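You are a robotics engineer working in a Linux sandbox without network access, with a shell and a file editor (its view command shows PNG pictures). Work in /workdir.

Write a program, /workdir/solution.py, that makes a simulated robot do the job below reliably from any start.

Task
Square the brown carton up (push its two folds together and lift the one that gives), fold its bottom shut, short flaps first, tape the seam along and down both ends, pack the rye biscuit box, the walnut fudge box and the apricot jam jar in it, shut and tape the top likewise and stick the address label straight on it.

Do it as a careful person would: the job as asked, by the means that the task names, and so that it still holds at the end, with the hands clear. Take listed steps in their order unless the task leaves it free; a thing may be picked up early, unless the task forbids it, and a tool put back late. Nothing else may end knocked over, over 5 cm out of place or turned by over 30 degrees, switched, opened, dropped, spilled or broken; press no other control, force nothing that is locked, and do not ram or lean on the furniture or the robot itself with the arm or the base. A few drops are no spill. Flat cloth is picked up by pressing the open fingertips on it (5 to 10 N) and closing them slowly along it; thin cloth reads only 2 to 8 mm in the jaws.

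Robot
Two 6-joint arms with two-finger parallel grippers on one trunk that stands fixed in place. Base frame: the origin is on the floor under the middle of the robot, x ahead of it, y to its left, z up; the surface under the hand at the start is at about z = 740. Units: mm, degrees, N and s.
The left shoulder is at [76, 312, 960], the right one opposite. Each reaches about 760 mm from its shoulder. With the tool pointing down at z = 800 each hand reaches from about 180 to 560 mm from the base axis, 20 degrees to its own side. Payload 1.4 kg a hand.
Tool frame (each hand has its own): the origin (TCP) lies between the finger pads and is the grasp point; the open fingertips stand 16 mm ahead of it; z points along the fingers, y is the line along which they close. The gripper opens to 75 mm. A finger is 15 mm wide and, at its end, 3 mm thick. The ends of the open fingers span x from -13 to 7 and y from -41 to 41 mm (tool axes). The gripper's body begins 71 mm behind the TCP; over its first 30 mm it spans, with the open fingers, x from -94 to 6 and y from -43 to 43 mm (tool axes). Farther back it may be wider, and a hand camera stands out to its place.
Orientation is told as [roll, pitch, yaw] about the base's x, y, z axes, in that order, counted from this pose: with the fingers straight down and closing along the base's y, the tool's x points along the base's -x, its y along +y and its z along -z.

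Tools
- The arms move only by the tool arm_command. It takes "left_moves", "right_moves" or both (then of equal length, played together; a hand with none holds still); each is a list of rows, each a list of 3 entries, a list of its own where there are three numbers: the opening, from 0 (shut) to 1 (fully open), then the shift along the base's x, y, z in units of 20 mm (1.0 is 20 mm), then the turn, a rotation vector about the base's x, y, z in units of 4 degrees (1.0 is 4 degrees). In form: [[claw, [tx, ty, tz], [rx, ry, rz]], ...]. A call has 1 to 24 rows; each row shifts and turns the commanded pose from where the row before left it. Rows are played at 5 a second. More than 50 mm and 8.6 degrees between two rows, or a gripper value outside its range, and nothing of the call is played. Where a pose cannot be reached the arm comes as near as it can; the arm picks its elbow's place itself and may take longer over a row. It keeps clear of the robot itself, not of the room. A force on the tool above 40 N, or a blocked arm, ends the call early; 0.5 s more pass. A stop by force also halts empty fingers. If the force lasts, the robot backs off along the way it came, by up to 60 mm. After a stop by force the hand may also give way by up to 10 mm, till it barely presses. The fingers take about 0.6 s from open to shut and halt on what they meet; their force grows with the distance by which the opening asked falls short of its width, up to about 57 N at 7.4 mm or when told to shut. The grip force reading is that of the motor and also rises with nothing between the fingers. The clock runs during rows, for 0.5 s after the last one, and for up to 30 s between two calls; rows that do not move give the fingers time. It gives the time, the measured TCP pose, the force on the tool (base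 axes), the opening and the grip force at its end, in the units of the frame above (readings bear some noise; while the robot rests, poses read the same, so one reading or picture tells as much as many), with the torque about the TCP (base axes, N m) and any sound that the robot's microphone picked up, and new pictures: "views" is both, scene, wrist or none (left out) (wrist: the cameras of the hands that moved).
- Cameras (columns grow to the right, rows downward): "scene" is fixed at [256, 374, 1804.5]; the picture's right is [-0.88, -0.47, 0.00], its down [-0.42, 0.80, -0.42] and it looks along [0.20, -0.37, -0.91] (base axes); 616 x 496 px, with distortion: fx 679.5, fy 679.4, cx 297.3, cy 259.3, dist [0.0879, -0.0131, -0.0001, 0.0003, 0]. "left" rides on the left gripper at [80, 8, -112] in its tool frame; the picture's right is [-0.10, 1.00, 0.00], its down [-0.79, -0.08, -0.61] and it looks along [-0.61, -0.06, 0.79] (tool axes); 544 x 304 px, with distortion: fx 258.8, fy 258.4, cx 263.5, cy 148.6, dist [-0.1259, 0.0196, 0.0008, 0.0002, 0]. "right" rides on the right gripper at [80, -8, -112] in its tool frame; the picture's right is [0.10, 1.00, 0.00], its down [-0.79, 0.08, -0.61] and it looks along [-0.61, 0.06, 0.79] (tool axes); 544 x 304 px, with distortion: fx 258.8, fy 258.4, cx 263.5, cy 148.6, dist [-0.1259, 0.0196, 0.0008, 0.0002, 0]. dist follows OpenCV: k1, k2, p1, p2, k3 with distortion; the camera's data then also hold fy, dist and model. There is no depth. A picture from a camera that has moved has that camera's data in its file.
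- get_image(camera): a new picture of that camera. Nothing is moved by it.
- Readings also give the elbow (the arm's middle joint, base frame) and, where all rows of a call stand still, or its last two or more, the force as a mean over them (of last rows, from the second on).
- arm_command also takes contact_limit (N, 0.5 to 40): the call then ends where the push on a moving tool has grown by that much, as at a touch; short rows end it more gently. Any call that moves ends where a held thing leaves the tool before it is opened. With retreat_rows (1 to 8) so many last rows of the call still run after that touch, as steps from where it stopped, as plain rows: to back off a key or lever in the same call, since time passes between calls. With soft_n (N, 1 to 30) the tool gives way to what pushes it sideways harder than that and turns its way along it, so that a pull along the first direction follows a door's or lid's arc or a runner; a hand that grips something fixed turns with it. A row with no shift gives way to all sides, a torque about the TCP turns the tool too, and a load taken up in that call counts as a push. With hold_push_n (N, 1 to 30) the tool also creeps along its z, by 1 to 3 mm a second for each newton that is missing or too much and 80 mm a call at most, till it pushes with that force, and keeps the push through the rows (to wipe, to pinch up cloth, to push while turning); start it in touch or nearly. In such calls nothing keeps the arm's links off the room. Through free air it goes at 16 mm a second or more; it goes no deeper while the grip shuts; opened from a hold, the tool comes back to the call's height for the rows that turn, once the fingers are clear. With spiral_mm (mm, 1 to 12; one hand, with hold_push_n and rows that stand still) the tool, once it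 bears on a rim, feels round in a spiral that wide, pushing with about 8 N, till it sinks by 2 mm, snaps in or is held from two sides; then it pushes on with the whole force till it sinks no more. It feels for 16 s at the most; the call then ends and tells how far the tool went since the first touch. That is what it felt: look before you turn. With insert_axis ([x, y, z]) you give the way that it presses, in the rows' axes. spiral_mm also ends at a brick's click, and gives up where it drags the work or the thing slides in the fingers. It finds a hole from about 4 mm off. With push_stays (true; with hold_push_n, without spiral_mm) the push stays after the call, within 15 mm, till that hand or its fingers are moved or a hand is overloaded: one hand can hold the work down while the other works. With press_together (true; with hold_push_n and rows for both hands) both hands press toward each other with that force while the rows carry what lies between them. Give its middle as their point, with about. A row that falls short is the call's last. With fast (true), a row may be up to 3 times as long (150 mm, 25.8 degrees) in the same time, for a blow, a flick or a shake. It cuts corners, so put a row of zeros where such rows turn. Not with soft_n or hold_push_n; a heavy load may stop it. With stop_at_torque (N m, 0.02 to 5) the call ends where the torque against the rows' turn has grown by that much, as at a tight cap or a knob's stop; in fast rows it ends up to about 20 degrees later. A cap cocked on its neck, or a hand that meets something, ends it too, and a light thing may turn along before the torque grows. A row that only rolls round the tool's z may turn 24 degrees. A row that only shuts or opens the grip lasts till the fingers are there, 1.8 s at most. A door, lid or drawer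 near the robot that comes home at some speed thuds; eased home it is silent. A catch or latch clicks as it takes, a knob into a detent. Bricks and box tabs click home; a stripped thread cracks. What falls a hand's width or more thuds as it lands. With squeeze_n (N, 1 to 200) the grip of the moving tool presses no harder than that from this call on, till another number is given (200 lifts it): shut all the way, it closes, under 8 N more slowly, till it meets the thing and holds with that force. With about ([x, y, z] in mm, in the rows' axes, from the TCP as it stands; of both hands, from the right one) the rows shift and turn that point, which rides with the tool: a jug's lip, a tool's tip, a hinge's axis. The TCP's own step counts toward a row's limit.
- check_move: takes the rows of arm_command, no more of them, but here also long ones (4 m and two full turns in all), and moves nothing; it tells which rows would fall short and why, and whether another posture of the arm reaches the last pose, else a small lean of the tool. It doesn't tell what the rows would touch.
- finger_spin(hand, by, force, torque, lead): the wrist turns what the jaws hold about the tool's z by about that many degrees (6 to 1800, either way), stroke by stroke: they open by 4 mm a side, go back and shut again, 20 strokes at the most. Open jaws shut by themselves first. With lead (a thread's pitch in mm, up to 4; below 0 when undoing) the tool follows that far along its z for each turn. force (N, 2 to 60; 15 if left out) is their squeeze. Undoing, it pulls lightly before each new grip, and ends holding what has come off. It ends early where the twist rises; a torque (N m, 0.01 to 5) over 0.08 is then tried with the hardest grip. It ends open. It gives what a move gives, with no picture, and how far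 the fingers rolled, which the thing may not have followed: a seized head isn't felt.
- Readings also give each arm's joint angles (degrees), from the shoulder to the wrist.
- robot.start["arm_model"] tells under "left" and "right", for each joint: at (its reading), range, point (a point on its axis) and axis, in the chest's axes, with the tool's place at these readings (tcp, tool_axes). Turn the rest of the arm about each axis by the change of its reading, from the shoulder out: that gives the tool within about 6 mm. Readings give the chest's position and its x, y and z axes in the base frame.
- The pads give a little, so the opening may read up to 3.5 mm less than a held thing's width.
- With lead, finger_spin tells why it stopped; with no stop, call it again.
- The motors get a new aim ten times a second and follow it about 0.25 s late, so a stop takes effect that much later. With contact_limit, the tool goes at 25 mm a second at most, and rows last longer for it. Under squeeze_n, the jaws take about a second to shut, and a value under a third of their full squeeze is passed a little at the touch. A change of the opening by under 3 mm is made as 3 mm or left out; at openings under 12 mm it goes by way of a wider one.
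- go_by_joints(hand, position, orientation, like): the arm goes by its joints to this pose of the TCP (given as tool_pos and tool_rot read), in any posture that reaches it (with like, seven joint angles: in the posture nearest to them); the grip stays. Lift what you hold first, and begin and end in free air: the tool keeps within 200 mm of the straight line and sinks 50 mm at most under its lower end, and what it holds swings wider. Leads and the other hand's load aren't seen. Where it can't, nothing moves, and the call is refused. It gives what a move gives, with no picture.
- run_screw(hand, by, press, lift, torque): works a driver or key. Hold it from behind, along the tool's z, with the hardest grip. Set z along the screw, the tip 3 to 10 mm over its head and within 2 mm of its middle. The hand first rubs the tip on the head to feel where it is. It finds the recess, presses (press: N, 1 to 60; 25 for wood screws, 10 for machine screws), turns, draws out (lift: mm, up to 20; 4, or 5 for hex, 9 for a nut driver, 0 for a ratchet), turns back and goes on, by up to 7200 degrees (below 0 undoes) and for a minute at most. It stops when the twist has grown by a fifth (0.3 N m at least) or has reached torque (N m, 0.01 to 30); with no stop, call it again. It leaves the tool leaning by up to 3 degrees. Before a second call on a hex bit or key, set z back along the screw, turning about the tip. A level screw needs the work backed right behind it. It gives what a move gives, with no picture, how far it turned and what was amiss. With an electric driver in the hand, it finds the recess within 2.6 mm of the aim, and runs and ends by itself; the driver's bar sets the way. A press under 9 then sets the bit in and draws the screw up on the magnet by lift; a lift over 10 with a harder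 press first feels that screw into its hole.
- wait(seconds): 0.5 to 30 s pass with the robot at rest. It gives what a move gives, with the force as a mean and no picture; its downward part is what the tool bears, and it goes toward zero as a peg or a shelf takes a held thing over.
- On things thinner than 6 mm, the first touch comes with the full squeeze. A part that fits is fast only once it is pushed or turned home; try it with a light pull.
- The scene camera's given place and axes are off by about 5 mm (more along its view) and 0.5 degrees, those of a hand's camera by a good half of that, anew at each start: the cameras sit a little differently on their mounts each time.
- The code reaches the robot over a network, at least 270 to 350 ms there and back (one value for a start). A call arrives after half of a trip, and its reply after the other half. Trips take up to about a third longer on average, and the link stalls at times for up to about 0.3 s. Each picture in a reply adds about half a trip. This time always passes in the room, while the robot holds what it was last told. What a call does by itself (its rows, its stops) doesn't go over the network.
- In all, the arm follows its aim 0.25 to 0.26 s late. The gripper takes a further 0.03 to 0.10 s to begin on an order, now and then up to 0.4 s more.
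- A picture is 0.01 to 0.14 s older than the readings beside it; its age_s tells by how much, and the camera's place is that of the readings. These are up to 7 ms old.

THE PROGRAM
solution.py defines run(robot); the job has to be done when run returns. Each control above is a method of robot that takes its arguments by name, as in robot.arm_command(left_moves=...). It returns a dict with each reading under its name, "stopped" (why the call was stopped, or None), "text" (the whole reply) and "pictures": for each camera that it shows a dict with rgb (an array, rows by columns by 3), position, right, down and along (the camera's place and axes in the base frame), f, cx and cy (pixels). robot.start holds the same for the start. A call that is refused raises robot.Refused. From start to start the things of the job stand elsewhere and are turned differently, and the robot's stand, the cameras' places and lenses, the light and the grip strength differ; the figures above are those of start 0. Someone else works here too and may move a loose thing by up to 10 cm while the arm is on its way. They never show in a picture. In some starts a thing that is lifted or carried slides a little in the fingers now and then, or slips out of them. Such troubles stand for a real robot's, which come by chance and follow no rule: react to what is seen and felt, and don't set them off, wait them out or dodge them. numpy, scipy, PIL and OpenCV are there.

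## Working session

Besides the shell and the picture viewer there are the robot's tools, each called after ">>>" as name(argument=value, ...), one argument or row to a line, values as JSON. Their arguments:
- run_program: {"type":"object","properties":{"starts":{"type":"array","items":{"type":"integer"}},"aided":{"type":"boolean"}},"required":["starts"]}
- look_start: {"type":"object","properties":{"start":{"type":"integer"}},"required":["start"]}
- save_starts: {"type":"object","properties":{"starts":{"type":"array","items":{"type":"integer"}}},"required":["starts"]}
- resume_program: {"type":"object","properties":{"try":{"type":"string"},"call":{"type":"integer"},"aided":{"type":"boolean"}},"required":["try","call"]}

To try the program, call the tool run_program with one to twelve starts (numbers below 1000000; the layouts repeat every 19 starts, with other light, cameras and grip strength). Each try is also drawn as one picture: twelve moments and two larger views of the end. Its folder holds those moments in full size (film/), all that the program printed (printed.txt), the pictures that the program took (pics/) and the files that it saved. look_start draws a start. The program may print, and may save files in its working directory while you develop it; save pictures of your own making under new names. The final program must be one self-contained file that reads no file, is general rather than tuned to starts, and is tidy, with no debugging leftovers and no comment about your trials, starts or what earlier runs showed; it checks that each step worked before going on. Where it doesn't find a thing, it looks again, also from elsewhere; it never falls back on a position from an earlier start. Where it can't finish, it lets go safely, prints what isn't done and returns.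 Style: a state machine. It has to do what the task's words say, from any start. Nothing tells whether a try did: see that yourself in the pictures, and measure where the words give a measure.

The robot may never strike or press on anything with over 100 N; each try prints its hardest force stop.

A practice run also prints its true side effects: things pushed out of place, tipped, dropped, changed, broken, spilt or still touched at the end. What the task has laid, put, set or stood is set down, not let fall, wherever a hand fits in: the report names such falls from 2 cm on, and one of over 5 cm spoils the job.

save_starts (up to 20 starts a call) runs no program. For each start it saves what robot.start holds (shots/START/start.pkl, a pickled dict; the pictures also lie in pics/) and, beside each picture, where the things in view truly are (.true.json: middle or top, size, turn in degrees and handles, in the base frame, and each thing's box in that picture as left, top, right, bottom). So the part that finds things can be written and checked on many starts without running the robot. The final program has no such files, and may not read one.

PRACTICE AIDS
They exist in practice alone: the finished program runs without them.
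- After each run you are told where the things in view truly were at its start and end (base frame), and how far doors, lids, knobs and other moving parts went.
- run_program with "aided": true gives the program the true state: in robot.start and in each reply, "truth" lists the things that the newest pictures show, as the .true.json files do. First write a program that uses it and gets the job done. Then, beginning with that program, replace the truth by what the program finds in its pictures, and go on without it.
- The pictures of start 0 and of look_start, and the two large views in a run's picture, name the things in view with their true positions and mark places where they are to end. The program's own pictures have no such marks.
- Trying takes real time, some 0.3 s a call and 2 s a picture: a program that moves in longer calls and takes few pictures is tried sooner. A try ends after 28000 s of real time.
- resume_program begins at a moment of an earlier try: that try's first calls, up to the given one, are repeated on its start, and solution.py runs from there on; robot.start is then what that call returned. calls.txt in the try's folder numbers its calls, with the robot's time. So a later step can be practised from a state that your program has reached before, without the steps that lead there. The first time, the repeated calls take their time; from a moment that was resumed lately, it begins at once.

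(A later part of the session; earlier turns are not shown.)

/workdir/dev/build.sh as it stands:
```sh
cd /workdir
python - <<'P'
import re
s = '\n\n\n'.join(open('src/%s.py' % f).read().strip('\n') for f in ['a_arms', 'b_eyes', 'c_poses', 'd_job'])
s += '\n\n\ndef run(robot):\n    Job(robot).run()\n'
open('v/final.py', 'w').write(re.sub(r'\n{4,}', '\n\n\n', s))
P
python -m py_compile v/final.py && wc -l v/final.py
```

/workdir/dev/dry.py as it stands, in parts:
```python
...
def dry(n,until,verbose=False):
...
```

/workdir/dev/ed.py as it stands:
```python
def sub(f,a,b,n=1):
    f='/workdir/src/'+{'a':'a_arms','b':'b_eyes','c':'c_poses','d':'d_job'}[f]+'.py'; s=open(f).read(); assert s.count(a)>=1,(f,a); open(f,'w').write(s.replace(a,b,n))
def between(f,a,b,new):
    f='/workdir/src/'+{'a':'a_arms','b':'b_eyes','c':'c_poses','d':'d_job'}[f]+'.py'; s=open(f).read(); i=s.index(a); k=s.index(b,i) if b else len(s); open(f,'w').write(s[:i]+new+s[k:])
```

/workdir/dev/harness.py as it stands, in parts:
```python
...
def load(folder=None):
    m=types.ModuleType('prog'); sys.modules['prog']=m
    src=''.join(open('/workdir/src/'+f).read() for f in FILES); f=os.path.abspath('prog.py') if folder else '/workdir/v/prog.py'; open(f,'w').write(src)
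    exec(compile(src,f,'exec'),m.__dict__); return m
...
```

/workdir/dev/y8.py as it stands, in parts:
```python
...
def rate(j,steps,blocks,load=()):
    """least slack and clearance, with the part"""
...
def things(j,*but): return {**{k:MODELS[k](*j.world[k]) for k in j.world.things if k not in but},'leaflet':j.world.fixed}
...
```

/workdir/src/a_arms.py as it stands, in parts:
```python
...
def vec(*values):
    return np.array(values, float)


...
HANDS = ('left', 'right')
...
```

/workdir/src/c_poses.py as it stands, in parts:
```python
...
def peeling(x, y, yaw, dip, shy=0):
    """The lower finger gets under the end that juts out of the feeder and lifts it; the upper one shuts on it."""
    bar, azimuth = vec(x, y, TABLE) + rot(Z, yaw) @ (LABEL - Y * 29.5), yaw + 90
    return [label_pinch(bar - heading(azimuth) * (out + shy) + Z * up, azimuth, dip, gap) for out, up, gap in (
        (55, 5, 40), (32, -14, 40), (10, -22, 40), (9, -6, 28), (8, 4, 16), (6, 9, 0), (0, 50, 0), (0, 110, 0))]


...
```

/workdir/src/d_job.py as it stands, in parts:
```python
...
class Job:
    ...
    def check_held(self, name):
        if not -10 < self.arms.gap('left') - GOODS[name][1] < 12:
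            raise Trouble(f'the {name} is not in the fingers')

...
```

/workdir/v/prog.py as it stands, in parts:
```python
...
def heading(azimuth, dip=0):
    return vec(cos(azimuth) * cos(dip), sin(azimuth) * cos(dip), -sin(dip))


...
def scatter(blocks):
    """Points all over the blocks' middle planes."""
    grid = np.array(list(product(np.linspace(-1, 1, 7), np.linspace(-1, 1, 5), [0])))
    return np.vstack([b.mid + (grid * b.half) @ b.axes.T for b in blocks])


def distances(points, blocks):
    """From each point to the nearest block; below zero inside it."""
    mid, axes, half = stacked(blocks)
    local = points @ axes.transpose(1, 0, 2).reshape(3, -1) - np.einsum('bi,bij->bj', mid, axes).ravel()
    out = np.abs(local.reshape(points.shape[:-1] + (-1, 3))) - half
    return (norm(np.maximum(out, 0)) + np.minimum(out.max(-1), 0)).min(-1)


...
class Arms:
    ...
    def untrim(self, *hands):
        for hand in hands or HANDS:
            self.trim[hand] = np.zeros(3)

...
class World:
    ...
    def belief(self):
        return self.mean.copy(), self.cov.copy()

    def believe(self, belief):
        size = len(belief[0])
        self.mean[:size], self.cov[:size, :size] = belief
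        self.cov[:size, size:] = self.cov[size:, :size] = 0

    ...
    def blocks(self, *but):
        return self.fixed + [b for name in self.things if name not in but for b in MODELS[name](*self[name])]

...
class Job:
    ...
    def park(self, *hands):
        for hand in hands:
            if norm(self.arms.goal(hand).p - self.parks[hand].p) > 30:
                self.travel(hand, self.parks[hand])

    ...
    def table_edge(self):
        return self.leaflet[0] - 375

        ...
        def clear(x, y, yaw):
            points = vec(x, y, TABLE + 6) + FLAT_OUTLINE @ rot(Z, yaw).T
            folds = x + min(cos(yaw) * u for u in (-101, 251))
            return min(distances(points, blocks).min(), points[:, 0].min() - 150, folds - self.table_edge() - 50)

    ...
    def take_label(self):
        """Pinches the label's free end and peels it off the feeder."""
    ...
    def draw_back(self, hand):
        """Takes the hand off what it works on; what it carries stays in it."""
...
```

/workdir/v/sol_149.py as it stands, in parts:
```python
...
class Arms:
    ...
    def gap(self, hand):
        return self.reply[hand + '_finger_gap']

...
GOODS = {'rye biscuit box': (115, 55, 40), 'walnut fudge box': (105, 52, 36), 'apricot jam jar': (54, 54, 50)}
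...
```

>>> run_program(
  starts=[12,15,9,6,10],
  aided=true,
)

```text
start 12: the program ran to its end; ended at 198 s after 82 calls; force stops 0; side effects: none; picture: runs/150_start12/film.png
truly, at the start (base frame, mm): brown carton middle [476.0, 146.0, 742.0], turned -64.0 degrees; rye biscuit box middle [523.0, 358.0, 760.0], turned -103.0 degrees; brown carton inside top [433.0, 125.0, 818.0], turned -64.0 degrees; walnut fudge box middle [379.0, 365.0, 758.0], turned -123.0 degrees; apricot jam jar middle [616.0, 320.0, 765.0], turned -95.0 degrees; address label middle [549.0, -178.0, 815.0], turned -116.0 degrees; brown carton front bottom flap middle [394.0, 106.0, 742.0], turned to 0.0 degrees (shut 90.0, open 0.0); brown carton back bottom flap middle [460.0, -29.0, 751.0], turned to 0.0 degrees (shut 90.0, open 0.0); brown carton left bottom flap middle [386.0, 130.0, 748.0], turned to 0.0 degrees (shut 90.0, open 0.0); brown carton left wall middle [465.0, 168.0, 748.0], turned to 2.0 degrees (shut 90.0, open 0.0); brown carton left top flap middle [543.0, 207.0, 748.0], turned to 0.0 degrees (shut 90.0, open 0.0); brown carton back wall middle [542.0, 11.0, 751.0], turned to 178.0 degrees (shut 90.0, open 0.0); brown carton front top flap middle [558.0, 186.0, 742.0], turned to 0.0 degrees (shut 90.0, open 0.0); label feeder middle [577.0, -191.0, 777.0], turned -116.0 degrees; brown carton back top flap middle [624.0, 51.0, 751.0], turned to 0.0 degrees (shut 90.0, open 0.0)
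truly, at the end (base frame, mm): brown carton middle [476.0, 146.0, 742.0], turned -64.0 degrees; rye biscuit box middle [539.0, 464.0, 760.0], turned -76.0 degrees; brown carton inside top [433.0, 125.0, 818.0], turned -64.0 degrees; walnut fudge box middle [379.0, 365.0, 758.0], turned -123.0 degrees; apricot jam jar middle [616.0, 320.0, 765.0], turned -95.0 degrees; address label middle [549.0, -178.0, 815.0], turned -116.0 degrees; red tape gun middle [478.0, -383.0, 769.0], turned -1.0 degrees; brown carton left wall middle [465.0, 168.0, 748.0], turned to 2.0 degrees (shut 90.0, open 0.0); brown carton left bottom flap middle [386.0, 130.0, 748.0], turned to 0.0 degrees (shut 90.0, open 0.0)
truly, parts that move: brown carton front bottom flap turns from 90 (shut) to 0 (open) degrees: 0 at the start, 0 to 0 on the way, 0 at the end; brown carton back bottom flap turns from 90 (shut) to 0 (open) degrees: 0 at the start, 0 to 0 on the way, 0 at the end; brown carton left bottom flap turns from 90 (shut) to 0 (open) degrees: 0 at the start, 0 to 0 on the way, 0 at the end; brown carton left wall turns from 90 (shut) to 0 (open) degrees: 2 at the start, 2 to 2 on the way, 2 at the end; brown carton left top flap turns from 90 (shut) to 0 (open) degrees: 0 at the start, 0 to 0 on the way, 0 at the end; brown carton back wall turns from 90 (shut) to 0 (open) degrees: 178 at the start, 178 to 178 on the way, 178 at the end; brown carton front top flap turns from 90 (shut) to 0 (open) degrees: 0 at the start, 0 to 0 on the way, 0 at the end; brown carton back top flap turns from 90 (shut) to 0 (open) degrees: 0 at the start, 0 to 0 on the way, 0 at the end
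rye biscuit box (511,361,-103) -> (605,470,-103) 4.1767608142086665 [180, -20]
  grip rye  (513,361,-104) (180, -20) gap 61.5
  grip rye  (608,469,-102) (180, -20) gap 61.9
pick -> pick_goods (539,463,760,-76,0) (518,469,-77)
  grip rye  (526,470,-75) (0, 0) gap 53.7
pick -> pack (540,464,852,-76,0) (526,470,-75)
held (540,464,852,-76,0) 53.7

start 15: the program ran to its end; ended at 209 s after 84 calls; force stops 0; side effects: none; picture: runs/150_start15/film.png
truly, at the start (base frame, mm): rye biscuit box middle [504.0, 308.0, 760.0], turned -102.0 degrees; brown carton inside top [446.0, 91.0, 818.0], turned -120.0 degrees; walnut fudge box middle [378.0, 300.0, 758.0], turned 173.0 degrees; apricot jam jar middle [596.0, 356.0, 765.0], turned -113.0 degrees; address label middle [534.0, -203.0, 815.0], turned -93.0 degrees; brown carton back bottom flap middle [334.0, -17.0, 751.0], turned to 0.0 degrees (shut 90.0, open 0.0); brown carton right bottom flap middle [325.0, -41.0, 744.0], turned to -0.0 degrees (shut 90.0, open 0.0); brown carton back wall middle [413.0, -62.0, 751.0], turned to 178.0 degrees (shut 90.0, open 0.0); brown carton right wall middle [400.0, -84.0, 744.0], turned to 2.0 degrees (shut 90.0, open 0.0); brown carton front bottom flap middle [408.0, 113.0, 742.0], turned to 0.0 degrees (shut 90.0, open 0.0); brown carton left bottom flap middle [424.0, 133.0, 748.0], turned to 0.0 degrees (shut 90.0, open 0.0); brown carton right top flap middle [476.0, -128.0, 744.0], turned to -0.0 degrees (shut 90.0, open 0.0); brown carton back top flap middle [492.0, -108.0, 751.0], turned to 0.0 degrees (shut 90.0, open 0.0); brown carton left wall middle [500.0, 89.0, 748.0], turned to 2.0 degrees (shut 90.0, open 0.0); brown carton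 front top flap middle [567.0, 22.0, 742.0], turned to 0.0 degrees (shut 90.0, open 0.0); brown carton left top flap middle [576.0, 46.0, 748.0], turned to 0.0 degrees (shut 90.0, open 0.0)
truly, at the end (base frame, mm): rye biscuit box middle [538.0, 457.0, 760.0], turned -74.0 degrees; brown carton inside top [446.0, 91.0, 818.0], turned -120.0 degrees; walnut fudge box middle [378.0, 300.0, 758.0], turned 173.0 degrees; apricot jam jar middle [596.0, 356.0, 765.0], turned -113.0 degrees; address label middle [534.0, -203.0, 815.0], turned -93.0 degrees
truly, parts that move: brown carton back bottom flap turns from 90 (shut) to 0 (open) degrees: 0 at the start, 0 to 0 on the way, 0 at the end; brown carton right bottom flap turns from 90 (shut) to 0 (open) degrees: -0 at the start, -0 to -0 on the way, -0 at the end; brown carton back wall turns from 90 (shut) to 0 (open) degrees: 178 at the start, 178 to 178 on the way, 178 at the end; brown carton right wall turns from 90 (shut) to 0 (open) degrees: 2 at the start, 2 to 2 on the way, 2 at the end; brown carton front bottom flap turns from 90 (shut) to 0 (open) degrees: 0 at the start, 0 to 0 on the way, 0 at the end; brown carton left bottom flap turns from 90 (shut) to 0 (open) degrees: 0 at the start, 0 to 0 on the way, 0 at the end; brown carton right top flap turns from 90 (shut) to 0 (open) degrees: -0 at the start, -0 to -0 on the way, -0 at the end; brown carton back top flap turns from 90 (shut) to 0 (open) degrees: 0 at the start, 0 to 0 on the way, 0 at the end
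rye biscuit box (496,315,-100) -> (605,470,-100) -5.427131557852977 [180, -20]
  grip rye  (498,314,-101) (180, -20) gap 61.9
  grip rye  (611,468,-99) (180, -20) gap 59.7
pick -> pick_goods (538,457,760,-74,0) (521,468,-74)
  grip rye  (529,468,-73) (180, 0) gap 54.0
pick -> pack (538,457,850,-74,0) (529,468,-73)
held (538,457,850,-74,0) 54.0

start 9: the program ran to its end; ended at 214 s after 94 calls; force stops 0; side effects: none; picture: runs/150_start9/film.png
truly, at the start (base frame, mm): brown carton middle [470.0, 184.0, 742.0], turned -83.0 degrees; rye biscuit box middle [464.0, 438.0, 760.0], turned -89.0 degrees; brown carton inside top [423.0, 178.0, 818.0], turned -83.0 degrees; walnut fudge box middle [321.0, 403.0, 758.0], turned 153.0 degrees; apricot jam jar middle [556.0, 411.0, 765.0], turned -73.0 degrees; address label middle [525.0, -125.0, 815.0], turned -99.0 degrees; brown carton back bottom flap middle [399.0, 24.0, 751.0], turned to 0.0 degrees (shut 90.0, open 0.0); brown carton left bottom flap middle [380.0, 198.0, 748.0], turned to 0.0 degrees (shut 90.0, open 0.0); brown carton front bottom flap middle [379.0, 172.0, 742.0], turned to 0.0 degrees (shut 90.0, open 0.0); brown carton back wall middle [489.0, 36.0, 751.0], turned to 178.0 degrees (shut 90.0, open 0.0); brown carton left wall middle [467.0, 209.0, 748.0], turned to 2.0 degrees (shut 90.0, open 0.0); label feeder middle [556.0, -129.0, 777.0], turned -99.0 degrees; brown carton back top flap middle [580.0, 47.0, 751.0], turned to 0.0 degrees (shut 90.0, open 0.0); brown carton left top flap middle [554.0, 220.0, 748.0], turned to 0.0 degrees (shut 90.0, open 0.0); brown carton front top flap middle [561.0, 196.0, 742.0], turned to 0.0 degrees (shut 90.0,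 open 0.0); red tape gun middle [462.0, -321.0, 769.0], turned 9.0 degrees
truly, at the end (base frame, mm): brown carton middle [470.0, 184.0, 742.0], turned -83.0 degrees; rye biscuit box middle [497.0, 532.0, 760.0], turned -87.0 degrees; brown carton inside top [423.0, 178.0, 818.0], turned -83.0 degrees; walnut fudge box middle [321.0, 403.0, 758.0], turned 153.0 degrees; apricot jam jar middle [556.0, 411.0, 765.0], turned -73.0 degrees; address label middle [525.0, -125.0, 815.0], turned -99.0 degrees; red tape gun middle [462.0, -321.0, 769.0], turned 9.0 degrees; brown carton left bottom flap middle [380.0, 198.0, 748.0], turned to 0.0 degrees (shut 90.0, open 0.0); brown carton front bottom flap middle [379.0, 172.0, 742.0], turned to 0.0 degrees (shut 90.0, open 0.0); brown carton left wall middle [467.0, 209.0, 748.0], turned to 2.0 degrees (shut 90.0, open 0.0)
truly, parts that move: brown carton back bottom flap turns from 90 (shut) to 0 (open) degrees: 0 at the start, 0 to 0 on the way, 0 at the end; brown carton left bottom flap turns from 90 (shut) to 0 (open) degrees: 0 at the start, 0 to 0 on the way, 0 at the end; brown carton front bottom flap turns from 90 (shut) to 0 (open) degrees: 0 at the start, 0 to 0 on the way, 0 at the end; brown carton back wall turns from 90 (shut) to 0 (open) degrees: 178 at the start, 178 to 178 on the way, 178 at the end; brown carton left wall turns from 90 (shut) to 0 (open) degrees: 2 at the start, 2 to 2 on the way, 2 at the end; brown carton back top flap turns from 90 (shut) to 0 (open) degrees: 0 at the start, 0 to 0 on the way, 0 at the end; brown carton left top flap turns from 90 (shut) to 0 (open) degrees: 0 at the start, 0 to 0 on the way, 0 at the end; brown carton front top flap turns from 90 (shut) to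 0 (open) degrees: 0 at the start, 0 to 0 on the way, 0 at the end
rye biscuit box (475,429,-91) -> (540,560,-91) 7.940372203480006 [180, -14]
  grip rye  (479,428,-90) (180, -14) gap 59.3
  grip rye  (542,558,-90) (180, -14) gap 59.7
pick -> pick_goods (497,539,760,-88,0) (512,528,-90)
  grip rye  (512,531,-89) (0, 0) gap 53.8
   [75] ['stopped in row 6 (left hand): the held thing left the tool; the commanded pose is now the ']
TROUBLE stopped in row 6 (left hand): the held thing left the tool; the commanded pose is now the measured one
  grip rye  (513,523,-88) (0, 0) gap 53.8
pick -> pack (497,531,843,-87,0) (513,523,-88)
held (497,532,843,-87,0) 53.8

start 6: the program ran to its end; ended at 206 s after 84 calls; force stops 0; side effects: none; picture: runs/150_start6/film.png
truly, at the start (base frame, mm): brown carton middle [398.0, 174.0, 742.0], turned -99.0 degrees; rye biscuit box middle [452.0, 360.0, 760.0], turned 74.0 degrees; brown carton inside top [352.0, 181.0, 818.0], turned -99.0 degrees; walnut fudge box middle [319.0, 391.0, 758.0], turned 123.0 degrees; apricot jam jar middle [542.0, 354.0, 765.0], turned -88.0 degrees; address label middle [516.0, -134.0, 815.0], turned -96.0 degrees; brown carton back bottom flap middle [284.0, 40.0, 751.0], turned to 0.0 degrees (shut 90.0, open 0.0); brown carton back wall middle [374.0, 26.0, 751.0], turned to 178.0 degrees (shut 90.0, open 0.0); brown carton front bottom flap middle [308.0, 188.0, 742.0], turned to 0.0 degrees (shut 90.0, open 0.0); brown carton left bottom flap middle [316.0, 212.0, 748.0], turned to 0.0 degrees (shut 90.0, open 0.0); brown carton back top flap middle [464.0, 11.0, 751.0], turned to 0.0 degrees (shut 90.0, open 0.0); brown carton left wall middle [402.0, 198.0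, 748.0], turned to 2.0 degrees (shut 90.0, open 0.0); brown carton front top flap middle [488.0, 159.0, 742.0], turned to 0.0 degrees (shut 90.0, open 0.0); brown carton left top flap middle [489.0, 184.0, 748.0], turned to 0.0 degrees (shut 90.0, open 0.0); label feeder middle [547.0, -137.0, 777.0], turned -96.0 degrees; red tape gun middle [428.0, -324.0, 769.0], turned 13.0 degrees
truly, at the end (base frame, mm): brown carton middle [398.0, 174.0, 742.0], turned -99.0 degrees; rye biscuit box middle [518.0, 466.0, 760.0], turned 101.0 degrees; brown carton inside top [352.0, 181.0, 818.0], turned -99.0 degrees; walnut fudge box middle [319.0, 391.0, 758.0], turned 123.0 degrees; apricot jam jar middle [542.0, 354.0, 765.0], turned -88.0 degrees; address label middle [516.0, -134.0, 815.0], turned -96.0 degrees; red tape gun middle [428.0, -324.0, 769.0], turned 13.0 degrees; brown carton left bottom flap middle [316.0, 212.0, 748.0], turned to 0.0 degrees (shut 90.0, open 0.0); brown carton front bottom flap middle [308.0, 188.0, 742.0], turned to 0.0 degrees (shut 90.0, open 0.0); brown carton left wall middle [402.0, 198.0, 748.0], turned to 2.0 degrees (shut 90.0, open 0.0); brown carton left top flap middle [489.0, 184.0, 748.0], turned to 0.0 degrees (shut 90.0, open 0.0)
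truly, parts that move: brown carton back bottom flap turns from 90 (shut) to 0 (open) degrees: 0 at the start, 0 to 0 on the way, 0 at the end; brown carton back wall turns from 90 (shut) to 0 (open) degrees: 178 at the start, 178 to 178 on the way, 178 at the end; brown carton front bottom flap turns from 90 (shut) to 0 (open) degrees: 0 at the start, 0 to 0 on the way, 0 at the end; brown carton left bottom flap turns from 90 (shut) to 0 (open) degrees: 0 at the start, 0 to 0 on the way, 0 at the end; brown carton back top flap turns from 90 (shut) to 0 (open) degrees: 0 at the start, 0 to 0 on the way, 0 at the end; brown carton left wall turns from 90 (shut) to 0 (open) degrees: 2 at the start, 2 to 2 on the way, 2 at the end; brown carton front top flap turns from 90 (shut) to 0 (open) degrees: 0 at the start, 0 to 0 on the way, 0 at the end; brown carton left top flap turns from 90 (shut) to 0 (open) degrees: 0 at the start, 0 to 0 on the way, 0 at the end
rye biscuit box (455,364,-106) -> (605,470,-106) 3.957700033217826 [180, -20]
  grip rye  (457,364,-106) (180, -20) gap 62.0
  grip rye  (607,472,-105) (180, -20) gap 62.3
pick -> pick_goods (518,466,760,101,0) (517,472,-80)
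  grip rye  (523,472,-79) (0, 0) gap 53.8
pick -> pack (517,466,846,101,0) (523,472,-79)
held (517,466,846,101,0) 53.8

start 10: the program ran to its end; ended at 161 s after 66 calls; force stops 0; side effects: none; picture: runs/150_start10/film.png
truly, at the start (base frame, mm): brown carton middle [456.0, 53.0, 742.0], turned -81.0 degrees; rye biscuit box middle [533.0, 267.0, 760.0], turned 78.0 degrees; brown carton inside top [410.0, 46.0, 818.0], turned -81.0 degrees; walnut fudge box middle [399.0, 279.0, 758.0], turned 48.0 degrees; apricot jam jar middle [632.0, 267.0, 765.0], turned -95.0 degrees; address label middle [586.0, -248.0, 815.0], turned -77.0 degrees; brown carton back bottom flap middle [389.0, -109.0, 751.0], turned to 0.0 degrees (shut 90.0, open 0.0); brown carton front bottom flap middle [366.0, 39.0, 742.0], turned to 0.0 degrees (shut 90.0, open 0.0); brown carton back wall middle [479.0, -95.0, 751.0], turned to 178.0 degrees (shut 90.0, open 0.0); brown carton left bottom flap middle [366.0, 65.0, 748.0], turned to 0.0 degrees (shut 90.0, open 0.0); brown carton left wall middle [452.0, 78.0, 748.0], turned to 2.0 degrees (shut 90.0, open 0.0); brown carton back top flap middle [570.0, -81.0, 751.0], turned to 0.0 degrees (shut 90.0, open 0.0); brown carton front top flap middle [546.0, 68.0, 742.0], turned to 0.0 degrees (shut 90.0, open 0.0); brown carton left top flap middle [539.0, 92.0, 748.0], turned to 0.0 degrees (shut 90.0, open 0.0); label feeder middle [616.0, -241.0, 777.0], turned -77.0 degrees; red tape gun middle [459.0, -447.0, 769.0], turned 2.0 degrees
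truly, at the end (base frame, mm): rye biscuit box middle [533.0, 267.0, 760.0], turned 78.0 degrees; brown carton inside top [410.0, 46.0, 818.0], turned -81.0 degrees; walnut fudge box middle [399.0, 279.0, 758.0], turned 48.0 degrees; apricot jam jar middle [662.0, 326.0, 765.0], turned -96.0 degrees; address label middle [586.0, -248.0, 815.0], turned -77.0 degrees; red tape gun middle [459.0, -447.0, 769.0], turned 2.0 degrees
truly, parts that move: brown carton back bottom flap turns from 90 (shut) to 0 (open) degrees: 0 at the start, 0 to 0 on the way, 0 at the end; brown carton front bottom flap turns from 90 (shut) to 0 (open) degrees: 0 at the start, 0 to 0 on the way, 0 at the end; brown carton back wall turns from 90 (shut) to 0 (open) degrees: 178 at the start, 178 to 178 on the way, 178 at the end; brown carton left bottom flap turns from 90 (shut) to 0 (open) degrees: 0 at the start, 0 to 0 on the way, 0 at the end; brown carton left wall turns from 90 (shut) to 0 (open) degrees: 2 at the start, 2 to 2 on the way, 2 at the end; brown carton back top flap turns from 90 (shut) to 0 (open) degrees: 0 at the start, 0 to 0 on the way, 0 at the end; brown carton front top flap turns from 90 (shut) to 0 (open) degrees: 0 at the start, 0 to 0 on the way, 0 at the end; brown carton left top flap turns from 90 (shut) to 0 (open) degrees: 0 at the start, 0 to 0 on the way, 0 at the end
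apricot jam jar (646,271,1) -> (680,330,1) 11.328888888888889 [np.float64(-45.8498985631288), -14]
  grip apri (649,266,1) (np.float64(-45.8498985631288), -14) gap 55.4
  grip apri (684,331,1) (np.float64(-1.2507654015802392), 0) gap 53.2
pick -> pack (657,326,844,-96,1) (684,331,1)
held (657,326,844,-96,1) 53.2
```

```bash
cd /workdir; cp v/sol_149.py solution.py; cd dev; python - <<'E'
from ed import *
sub('d',"if not -10 < self.arms.gap('left') - GOODS[name][1] < 12:","if not -10 < self.arms.gap('left') - GOODS[name][1] < 15:")
E
cd ..; sed -n 758,840p src/d_job.py; sed -n 1137,1254p src/d_job.py
```

```text
    def gun_room(self, places):
        """The room that the gun and the hand that turns it have at these places, and the hand's best pitch."""
        blocks = self.world.blocks('gun')
        middles = np.array([roller + GUN_BALLS[:, :3] @ axes.T for roller, axes in map(lying_gun, places)])
        clear = (distances(middles, blocks + [PLATFORM]) - GUN_BALLS[:, 3]).min(1)

        def merit(pitch):
            steps = [{'right': gun_pinch(place, pitch, lift, .7)} for place in places[::3] for lift in (0, 70)]
            return room(steps, blocks, enough=12) - abs(pitch) / 10

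        spare, pitch = max((merit(pitch), pitch) for pitch in (0, 15, 30, -15))
        return min(spare, clear[1:].min() + 4), pitch

    def choose_rest(self, home):
        """Where the gun is to lie between its uses, turned so that the hand can take it as taping needs."""
        blocks = self.world.blocks('gun')

        def merit(place):
            held = [{'right': gun_grip(*lying_gun(place, lift), .7)} for lift in (0, 120)]
            spare = min(room(held, blocks, enough=12), place[0] - self.table_edge() - 30)
            if spare > -5:
                spare = min(spare, self.gun_room(gun_turning(home, place))[0])
            return spare - norm((place - home) / (25, 25, 25))

        steps = product((-60, -20, 30), (-70, -20, 20), (45, 65, 85))
        best = max((home * (1, 1, 0) + step for step in steps), key=merit)
        return max([best] + [best + sign * step for step in np.diag((20., 20, 10)) for sign in (1, -1)], key=merit)

    def grip_gun(self, pose_at):
        """Comes down on the handle and takes it with the hardest grip."""
        arms = self.arms
        self.travel('right', pose_at(75))
        arms.move(right=pose_at(40), step=15, learn=.8)
        self.check_there('gun', 'right')
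        if arms.move(right=pose_at(0), step=5, contact_limit=14):
            raise Trouble('the fingers came down on the tape gun')
        arms.move(right=pose_at(0), learn=.8)
        arms.move(right=[pose_at(0)._replace(grip=grip) for grip in (.5, .3, 0, 0, 0)], squeeze_n=200)
        if not 15 < arms.gap('right') < 30:
            raise Trouble('the handle of the tape gun is not in the fingers')

    def lay_gun(self, place):
        """Turns the gun on the table into that place."""
        arms, start = self.arms, self.world['gun']
        way = gun_turning(start, place)
        pitch = self.gun_room(way)[1]
        self.grip_gun(lambda lift: gun_pinch(start, pitch, lift, .7))
        if self.gun_home is None:
            self.gun_home = start
        arms.move(right=[gun_pinch(at, pitch, 18) for at in way], step=10, swing=5, learn=.5)
        arms.move(right=gun_pinch(place, pitch, 2), step=5)
        arms.jaws('right', .7)
        self.world.put('gun', place, 1)
        arms.move(right=gun_pinch(place, pitch, 80, .7), step=15)

    def turn_gun(self):
        place = self.look_for('gun')
        self.gun_rest = self.choose_rest(place)
        self.lay_gun(self.gun_rest)
        return 'spread'

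    def return_gun(self):
        off = self.look_for('gun') - self.gun_home
        if norm(off[:2]) < 18 and abs(off[2]) < 12:
            self.tick('put the tape gun back')
            return 'take_label'
        self.tries['returned'] += 1
        if self.tries['returned'] > MOST_FAILURES:
            return 'take_label'
        self.lay_gun(self.gun_home)
        return 'return_gun'

    def fetch_gun(self):
        arms, place = self.arms, self.look_for('gun')
        if norm(place - self.gun_rest) > 25:
            self.lay_gun(self.gun_rest)
            place = self.look_for('gun')
        self.grip_gun(lambda lift: gun_grip(*lying_gun(place, lift), .7))
        self.world.forget('gun')
        arms.load['right'] = gun_balls()
        arms.move(right=gun_grip(*lying_gun(place, 170)), step=15)
        return 'tape'

    def shows_paper(self, view, spots):
        self.world.aim(view)
        return view.share('white', np.array([spots]))[0] > .2

    def label_over_flap(self, view):
        """Whether something white lies or hangs in front of the brown of the right flap."""
        return self.shows_paper(view, [self.rim().at(s, o, 2) for s in range(-55, 16, 10) for o in range(-68, -27, 8)])

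    def take_label(self):
        """Pinches the label's free end and peels it off the feeder."""
        arms, world = self.arms, self.world
        self.park('left')
        middle = vec(*world['feeder'][:2], TABLE + 75)
        view = self.view_from('right', middle + (-130, -40, 190), middle)
        if not self.look('feeder', (8, 8, 4), [view, world.shoot('scene')]):
            raise Trouble('the label feeder is not to be seen')
        if not self.shows_paper(view, scatter(MODELS['feeder'](*world['feeder'])[1:2])):
            raise Trouble('there is no label on the feeder')
        blocks = world.blocks('feeder')
        dip = max(range(25, 56, 5), key=lambda dip: room(
            [{'right': pose} for pose in peeling(*world['feeder'], dip)], blocks, enough=10) - dip / 8)
        self.travel('right', peeling(*world['feeder'], dip)[0])
        self.look('feeder', (3, 3, 1), self.shots('right'))
        shy = max(3 - 3 * self.tries['label missed'], -3)
        way = peeling(*world['feeder'], dip, shy)
        arms.move(right=way[1], step=8, learn=.9)
        arms.move(right=way[2], step=6, learn=.7)
        arms.move(right=way[3:6], step=4, rest=3, squeeze_n=200)
        while arms.gap('right') > 2:
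            shy += 5
            way = peeling(*world['feeder'], dip, shy)
            arms.jaws('right', way[4].grip)
            if shy > 18:
                raise Trouble('the fingers catch the feeder')
            arms.move(right=way[4:6], step=4, rest=4)
        arms.move(right=way[6:], step=8)
        arms.load['right'] = [(-3 + 35 * side, 0, 100 - 15 * side, 14) for side in (-1, 0, 1)]
        return 'lay_label'

    def lay_label(self):
        """Lines the label up over the right flap, lays it down from its far end on, and lets go of it."""
        arms, world, rim = self.arms, self.world, self.rim()
        azimuth, dip, free = rim.seam - 180, 25, 92
        tips = rim.at(-52, LABEL_ASIDE, 16) - heading(azimuth, dip + 9) * free
        self.travel('right', label_pinch(tips + Z * 15, azimuth, dip))
        self.view_from('left', rim.at(-20, 110, 220), rim.at(0, LABEL_ASIDE, 20))
        self.check_there('top', 'left')
        for _ in range(2):
            arms.move(right=label_pinch(tips, azimuth, dip), step=8, learn=.9)
            hand = arms.pose('right')
            held = hand.p + hand.R @ vec(-3, 0, 16)
            world.put('label', (*(held + heading(azimuth, dip + 9) * free), azimuth, dip + 9), 1)
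            world.loosen('top', (3, 3, 1.5, 1, 1, 1, 1, 1))
            views = self.shots('scene', 'left')
            for view in views:
                world.observe(view, ['top'])
            if not (self.look('label', (6, 6, 6, 4, 5), views) or any(map(self.label_over_flap, views))):
                world.forget('label')
                arms.load['right'] = ()
                self.tries['label missed'] += 1
                raise Trouble('the label is not in the fingers')
            rim, (*end, pointing, _) = self.rim(), world['label']
            swing = wrap(rim.seam - 180 - pointing)
            span = rot(Z, swing) @ (held - end)
            azimuth, tips = azimuth + swing, rim.at(-52, LABEL_ASIDE, 16) + span
        world.forget('label')
        arms.load['right'] = ()
        self.tries['label laid'] += 1
        free, slope = np.hypot(span @ rim.a, span[2]), atan2(span[2], span @ rim.a)
        arms.move(right=label_pinch(tips, azimuth, dip), learn=.7)
        across = LABEL_ASIDE + span @ rim.d
        arms.move(right=[label_pinch(rim.at(free * cos(t) - 52, across, 2 + free * sin(t)), azimuth, dip)
                         for t in np.linspace(slope, 7, 6)], step=4)
        self.travel('left', rim.on_label(-42, 40))
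        arms.move(left=rim.on_label(-42, 12), step=10, learn=.9)
        arms.move(left=rim.dabbing(-42) + rim.dabbing(-24) + rim.dabbing(-6)[:-1], step=12)
        tips = rim.at(free - 53, across, 2 + free * sin(7))
        arms.move(right=label_pinch(tips, azimuth, dip, 14), rest=2)
        arms.move(right=[label_pinch(tips + rim.way(*by), azimuth, dip, 14) for by in ((30, 0, 0), (90, -60, 50))],
                  step=6)
        arms.move(left=rim.on_label(-6, 12))
        return 'press_label'

    def press_label(self):
        arms, world, rim = self.arms, self.world, self.rim()
        for aside in (0, -22, 22):
            arms.move(left=[pose for s in (-42, -24, -6, 12, 29, 45) for pose in rim.dabbing(s, aside)], step=15)
        arms.move(left=rim.on_label(40, 80), step=15)
        self.park('left')
        views = self.view_carton((4, 4, 2, 1, 1, 1, 1, 1))
        rim = self.rim()
        world.put('label', (*rim.at(-52, LABEL_ASIDE, 2.5), rim.seam - 180, 0), 1)
        seen = self.look('label', (8, 6, .5, 4, 2), views)
        *_, pointing, dip = world['label']
        world.forget('label')
        if not seen and not any(map(self.label_over_flap, views)):
            self.tries['label laid'] = 0
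            raise Trouble('the label is not on the carton')
        if not seen or abs(dip) > 4:
            raise Trouble('the label does not lie flat')
        if abs(wrap(pointing - rim.seam, 180)) < 6:
            self.tick('stick the label on')
        return 'stop'

    def find_label(self):
        """Takes up the labelling again; a label in the hand is held aside while the carton is looked for."""
        if not self.arms.load['right']:
            return 'press_label' if self.tries['label laid'] else 'take_label'
        rim = self.rim()
        self.travel('right', self.parks['right']._replace(grip=0))
        self.view_from('left', rim.at(200, 190, 220), rim.middle)
        self.look_at_carton((14, 14, 5, 1, 1, 1, 1, 1))
        return 'lay_label'

    # ------------------------------------------------------------ when a step has failed

    def draw_back(self, hand):
        """Takes the hand off what it works on; what it carries stays in it."""
```

```bash
cd /workdir/dev; grep -n "def peeling" -A16 ../src/c_poses.py; grep -n "def gun_pinch" -A12 ../src/c_poses.py; grep -n "def gun_turning" -A8 ../src/c_poses.py; cat > mv2.py <<'E'
from dry import *
rng=np.random.default_rng(2)
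for n in eval(sys.argv[1]):
    j,o=dry(n,['spread']); W=j.world; r=j.arms.robot; hook=r.hook
    j.park(*HANDS); b=W.belief(); res=[]; home=j.gun_home.copy(); rest=j.gun_rest.copy()
    for name,state,base in (('gun','turn_gun',home),('gun','fetch_gun',rest),('gun','return_gun',rest),('feeder','take_label',W['feeder'].copy())):
        for k in range(4):
            W.believe(b); j.tries.clear(); j.arms.load['right']=(); j.gun_rest=rest; j.gun_home=home if state!='turn_gun' else None
            if name=='feeder': W.put('gun',home,1)
            for _ in range(50):
                at=base+vec(*(heading(rng.uniform(0,360))*rng.uniform(40,100))[:2],rng.uniform(-15,15))
                if distances(scatter(MODELS[name](*at)),W.blocks(name)+[PLATFORM]).min()>15 and at[0]>j.table_edge()+40: break
            W.put(name,at,1); j.state=state; j.w[0]=[(99,),(99,)]
            try:
                getattr(j,state)()
                bad=None if j.w[0][1][0]>-3 and j.w[0][0][0]>-3 else str(j.w[0][0][:1])+str(j.w[0][1][::2]+j.w[0][1][3:4])
            except Trouble as e: bad=str(e)[-22:]
            if bad: res.append(f"{state[:6]}{I(at)}{I((at-base)[:2])} {bad}")
            r.hook=None; j.arms.load['right']=(); j.arms.untrim()
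            try: j.draw_back('right'); j.park('right')
            except Trouble as e: res.append('park '+str(e))
            r.hook=hook
    print(n,' | '.join(res),flush=True)
E
(timeout 550 python mv2.py "range(0,19,2)" > /tmp/m1.txt 2>&1 & timeout 550 python mv2.py "range(1,19,2)" > /tmp/m2.txt 2>&1; wait); cat /tmp/m1.txt /tmp/m2.txt | tr -d "'" | cut -c1-800
```

```text
146:def peeling(x, y, yaw, dip, shy=0):
147-    """The lower finger gets under the end that juts out of the feeder and lifts it; the upper one shuts on it."""
148-    bar, azimuth = vec(x, y, TABLE) + rot(Z, yaw) @ (LABEL - Y * 29.5), yaw + 90
149-    return [label_pinch(bar - heading(azimuth) * (out + shy) + Z * up, azimuth, dip, gap) for out, up, gap in (
150-        (55, 5, 40), (32, -14, 40), (10, -22, 40), (9, -6, 28), (8, 4, 16), (6, 9, 0), (0, 50, 0), (0, 110, 0))]
151-
152-
153-def crease(angle, reach):
154-    """The force that holds a flap at that angle."""
155-    return np.interp(angle, (0, 12, 100), (0, 340, 420)) / reach
156-
157-
158-class Rim:
159-    """The upright carton's upper end: s runs along the seam to the near end, o to the left, z up from the hinges."""
160-
161-    def __init__(self, end, x, y, seam, skew=0):
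162-        self.end, self.seam, self.skew = end, seam, skew
42:def gun_pinch(place, pitch, lift=0, grip=0):
43-    """The right hand on the handle the other way round, as it can reach it where the gun first lies."""
44-    roller, axes = lying_gun(place, lift)
45-    return Pose(roller + axes @ vec(-225, 33.5, -1), axes @ rot(Y, -pitch) @ DOWN, grip)
46-
47-
48-def gun_turning(start, end):
49-    """The places through which the gun goes as it turns about its roll."""
50-    def roll(yaw):
51-        return rot(Z, yaw) @ vec(38, 8, 0)
52-
53-    return [place - roll(place[2]) for place in np.linspace(start + roll(start[2]), end + roll(end[2]), 7)]
54-
48:def gun_turning(start, end):
49-    """The places through which the gun goes as it turns about its roll."""
50-    def roll(yaw):
51-        return rot(Z, yaw) @ vec(38, 8, 0)
52-
53-    return [place - roll(place[2]) for place in np.linspace(start + roll(start[2]), end + roll(end[2]), 7)]
54-
55-
56-def goods_grip(name, place, swing, lean=0, lift=0, grip=1):
0 take_l(621,-429,-79)(0,-74) (1,)(-5, fing, 2180, gun)
2 
4 
6 
8 
10 
12 take_l(627,-203,-124)(50,-12)  arm finds no free way | take_l(629,-152,-113)(52,39)  arm finds no free way | take_l(629,-196,-123)(52,-5)  arm finds no free way | take_l(622,-187,-105)(45,4)  arm finds no free way
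14 
16 
18 
1 
3 
5 
7 take_l(552,-407,-81)(37,-87) (2,)(-9, fing, 2113, gun)
9 take_l(630,-130,-108)(74,-1)  arm finds no free way
11 take_l(542,-304,-86)(27,-84) (13,)(-10, tip, 1969, gun)
13 
15 
17 
```

```bash
cd /workdir/dev; grep -n "def route" -A48 ../src/a_arms.py; grep -n "def label_pinch" -A8 ../src/c_poses.py; cat > mv3.py <<'E'
from dry import *
import traceback
j,o=dry(12,['spread']); W=j.world; r=j.arms.robot; r.hook=None
j.park(*HANDS); W.put('gun',j.gun_home,1); print(j.place, j.world.fixed[0].mid)
for at in ((577,-191,-116),(597,-191,-116),(627,-203,-124),(629,-152,-113),(622,-187,-105)):
    W.put('feeder',vec(*at),1)
    B=things(j,'feeder')
    for dip in (25,40,55):
        print(at,dip,rate(j,[{'right':p} for p in peeling(*at,dip)],B),rate(j,[{'right':peeling(*at,dip)[0]}],things(j))[1])
    try: j.take_label()
    except Trouble as e: print([f.name+str(f.lineno) for f in traceback.extract_tb(e.__traceback__)])
    j.arms.load['right']=(); j.draw_back('right'); j.park('right')
E
timeout 300 python mv3.py
```

```text
419:    def route(self, hand, start, end, blocks):
420-        """Joint angles to pass through on a way that keeps clear of everything."""
421-        grip = max(start.grip, end.grip)
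422-        ends = np.array([solve(hand, pose.p, pose.R)[0] for pose in (start, end)])
423-        at_ends = self.clearance(hand, ends, grip, blocks)
424-        weights = vec(6, 6, 5, 4, 3.5, 2)
425-
426-        def free(q, margin):
427-            away = norm((q[:, None] - ends) * weights)[..., None]
428-            need = np.minimum((at_ends - 3 + .12 * away).min(1), margin)
429-            return (self.clearance(hand, q, grip, blocks) >= need).all(1)
430-
431-        def between(a, b):
432-            return np.linspace(a, b, int(norm((b - a) * weights) / 14) + 2)
433-
434-        low, high = LIMITS[:, 0] + 3, LIMITS[:, 1] - 3
435-        high[2] = max(FOLDED, *ends[:, 2])
436-        nearby = [solve(hand, pose.p + by, pose.R)[0] for pose in (start, end)
437-                  for by in (Z * 45, Z * 110, -pose.R[:, 2] * 45, -pose.R[:, 2] * 100)]
438-        for margin, spread in ((22, 8), (20, 16), (14, 28), (8, 20), (2, 35)):
439-            line = ends[0] + (ends[1] - ends[0]) * self.random.uniform(-.1, 1.1, (90, 1))
440-            drawn = line + self.random.normal(size=(90, 6)) * spread + vec(0, -.6, 0, 0, 0, 0) * spread
441-            drawn = np.clip(np.vstack([nearby, drawn]), low, high)
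442-            graph = np.vstack([ends, drawn[free(drawn, margin)]])
443-            cost, tried = norm((graph[:, None] - graph) * weights) + 15, set()
444-            for _ in range(120):
445-                length, before = dijkstra(cost, indices=1, return_predecessors=True)
446-                if not np.isfinite(length[0]):
447-                    break
448-                way = [0]
449-                while way[-1] != 1:
450-                    way.append(before[way[-1]])
451-                for a, b in zip(way, way[1:]):
452-                    if (a, b) not in tried and not free(between(graph[a], graph[b]), margin).all():
453-                        cost[a, b] = cost[b, a] = 0
454-                        break
455-                    tried.add((a, b))
456-                else:
457-                    return graph[way]
458-        raise Trouble(f'the {hand} arm finds no free way')
459-
460-    def catch_up(self, hand):
461-        """After a stop the robot's aim may not be the one that was sent; a free hand shows where it is."""
462-        reading, sent = self.reading(hand), self.sent[hand]
463-        sag = Z * (7 if self.load[hand] else 3)
464-        if norm(reading.p + sag - sent.p) > 9 or norm(turn_of(reading.R @ sent.R.T)) > 5:
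465-            self.sent[hand] = Pose(reading.p + sag, reading.R, sent.grip)
466-
467-    def travel(self, hand, pose, blocks, step=35):
140:def label_pinch(point, azimuth, dip, gap=0):
141-    """The tip of the right hand's lower finger at that point, under a label that runs along the azimuth."""
142-    R = frame(heading(azimuth, dip), x=heading(azimuth - 90)) @ rot(Y, -20)
143-    return Pose(point - R @ vec(-3, gap / 2, 16), R, gap / OPENING)
144-
145-
146-def peeling(x, y, yaw, dip, shy=0):
147-    """The lower finger gets under the end that juts out of the feeder and lifts it; the upper one shuts on it."""
148-    bar, azimuth = vec(x, y, TABLE) + rot(Z, yaw) @ (LABEL - Y * 29.5), yaw + 90
[460. -18. 147.] [805.4  83.7 868. ]
(577, -191, -116) 25 [(35, 2, 'r', 4), (-21, 1, 'r', 'neck', 'bottom')] (-19, 0, 'r', 'neck', 'bottom')
(577, -191, -116) 40 [(46, 0, 'r', 3), (-21, 0, 'r', 'neck', 'bottom')] (-21, 0, 'r', 'neck', 'bottom')
(577, -191, -116) 55 [(56, 0, 'r', 3), (-18, 0, 'r', 'neck', 'bottom')] (-18, 0, 'r', 'neck', 'bottom')
['<module>10', 'take_label2494', 'travel1419', 'travel474', 'route458']
(597, -191, -116) 25 [(37, 1, 'r', 4), (-18, 0, 'r', 'fing', 'bottom')] (-18, 0, 'r', 'fing', 'bottom')
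(597, -191, -116) 40 [(50, 0, 'r', 3), (-19, 1, 'r', 'fing', 'bottom')] (-17, 0, 'r', 'fing', 'bottom')
(597, -191, -116) 55 [(61, 0, 'r', 3), (-21, 2, 'r', 'neck', 'bottom')] (-17, 0, 'r', 'fing', 'bottom')
['<module>10', 'take_label2494', 'travel1419', 'travel474', 'route458']
(627, -203, -124) 25 [(46, 0, 'r', 5), (-36, 0, 'r', 'neck', 'bottom')] (-36, 0, 'r', 'neck', 'bottom')
(627, -203, -124) 40 [(57, 0, 'r', 5), (-35, 0, 'r', 'neck', 'bottom')] (-35, 0, 'r', 'neck', 'bottom')
(627, -203, -124) 55 [(56, 7, 'r', 4), (-35, 0, 'r', 'neck', 'bottom')] (-35, 0, 'r', 'neck', 'bottom')
['<module>10', 'take_label2494', 'travel1419', 'travel474', 'route458']
(629, -152, -113) 25 [(43, 1, 'r', 4), (-36, 3, 'r', 'neck', 'bottom')] (-30, 0, 'r', 'neck', 'bottom')
(629, -152, -113) 40 [(60, 0, 'r', 3), (-37, 2, 'r', 'wrist', 'bottom')] (-35, 0, 'r', 'neck', 'bottom')
(629, -152, -113) 55 [(57, 7, 'r', 4), (-37, 1, 'r', 'wrist', 'bottom')] (-36, 0, 'r', 'wrist', 'bottom')
['<module>10', 'take_label2494', 'travel1419', 'travel474', 'route458']
(622, -187, -105) 25 [(31, 1, 'r', 4), (-20, 1, 'r', 'body', 'bottom')] (-19, 0, 'r', 'body', 'bottom')
(622, -187, -105) 40 [(47, 0, 'r', 3), (-22, 4, 'r', 'neck', 'bottom')] (-20, 0, 'r', 'body', 'bottom')
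(622, -187, -105) 55 [(55, 2, 'r', 6), (-20, 0, 'r', 'body', 'bottom')] (-20, 0, 'r', 'body', 'bottom')
['<module>10', 'take_label2494', 'travel1419', 'travel474', 'route458']
```

```bash
cd /workdir/dev; cat > mv2.py <<'E'
from dry import *
rng=np.random.default_rng(2)
for n in eval(sys.argv[1]):
    j,o=dry(n,['take_label']); W=j.world; r=j.arms.robot; hook=r.hook
    j.park(*HANDS); b=W.belief(); res=[j.state]; base=W['feeder'].copy(); name='feeder'; state='take_label'
    for k in range(8):
            W.believe(b); j.tries.clear(); j.arms.load['right']=()
            for _ in range(50):
                at=base+vec(*(heading(rng.uniform(0,360))*rng.uniform(40,100))[:2],rng.uniform(-15,15))*(k>0)
                if distances(scatter(MODELS[name](*at)),W.blocks(name)+[PLATFORM]).min()>15 and at[0]>j.table_edge()+40: break
            W.put(name,at,1); j.state=state; j.w[0]=[(99,),(99,)]
            try:
                getattr(j,state)()
                B=things(j,'feeder'); bad=None if j.w[0][1][0]>-3 and j.w[0][0][0]>-3 else str(j.w[0][0][:1])+str(j.w[0][1][:1]+j.w[0][1][3:4])
            except Trouble as e: bad=str(e)[-22:]
            if bad: res.append(f"{I(at)}{I((at-base)[:2])} {bad}")
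            r.hook=None; j.arms.load['right']=(); j.arms.untrim()
            try: j.draw_back('right'); j.park('right')
            except Trouble as e: res.append('park '+str(e))
            r.hook=hook
    print(n,' | '.join(res),flush=True)
E
(timeout 550 python mv2.py "range(0,19,2)" > /tmp/m1.txt 2>&1 & timeout 550 python mv2.py "range(1,19,2)" > /tmp/m2.txt 2>&1; wait); cat /tmp/m1.txt /tmp/m2.txt | tr -d "'" | cut -c1-600
```

```text
0 take_label
2 take_label | (602,-257,-81)(37,-87) (4,)(-6, gun)
4 take_label
6 take_label
8 take_label
10 take_label
12 take_label
14 take_label
16 take_label
18 take_label
1 take_label | (346,-183,-94)(-73,33) (4,)(-12, body) | (326,-222,-84)(-93,-6) cannot reach its place | (344,-224,-81)(-75,-8) (-2,)(-13, body) | (332,-181,-89)(-87,35) (0,)(-18, body) | (329,-191,-82)(-90,25) cannot reach its place | (321,-220,-100)(-98,-4) (-1,)(-26, body)
3 take_label
5 take_label
7 take_label
9 take_label
11 take_label | (542,-304,-86)(27,-84) (13,)(-10, gun) | (549,-289,-77)(34,-69) (4,)(-4, gun)
13 take_label
15 take_label
17 take_label
```

```bash
cd /workdir; bash dev/build.sh; cp v/final.py solution.py; cp v/final.py v/sol_151.py; diff v/sol_149.py solution.py; awk 'length>120' solution.py | wc -l; python -m pyflakes solution.py 2>&1 | head
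```

```text
2655 v/final.py
2342c2342,2343
<             return room(steps, blocks, enough=15) - abs(azimuth + 10) / 45 - lean / 15 - (lean * sin(azimuth)) ** 2 / 50
---
>             awkward = abs(azimuth + 10) / 45 + abs(lean) / 15 + (lean * sin(azimuth)) ** 2 / 50
>             return room(steps, blocks, enough=15) - awkward
2366c2367
<         if not -10 < self.arms.gap('left') - GOODS[name][1] < 12:
---
>         if not -10 < self.arms.gap('left') - GOODS[name][1] < 15:
2381,2382c2382,2384
<         shift = max(product(range(-30, 91, 30), range(0, 181, 30), (0,) if name == JAR else (-25, 0, 25)), key=merit)
<         _, *stance = self.goods_stance(name, [start, start + shift], (0, 6, 12, 20, 30))
---
>         turns = (0,) if name == JAR else (-25, 0, 25)
>         shift = max(product(range(-120, 91, 30), range(-90, 181, 30), turns), key=merit)
>         _, *stance = self.goods_stance(name, [start, start + shift], (0, 6, 12, 20, 30, -8, -14, -20, -27))
0
python3.13: No module named pyflakes
```

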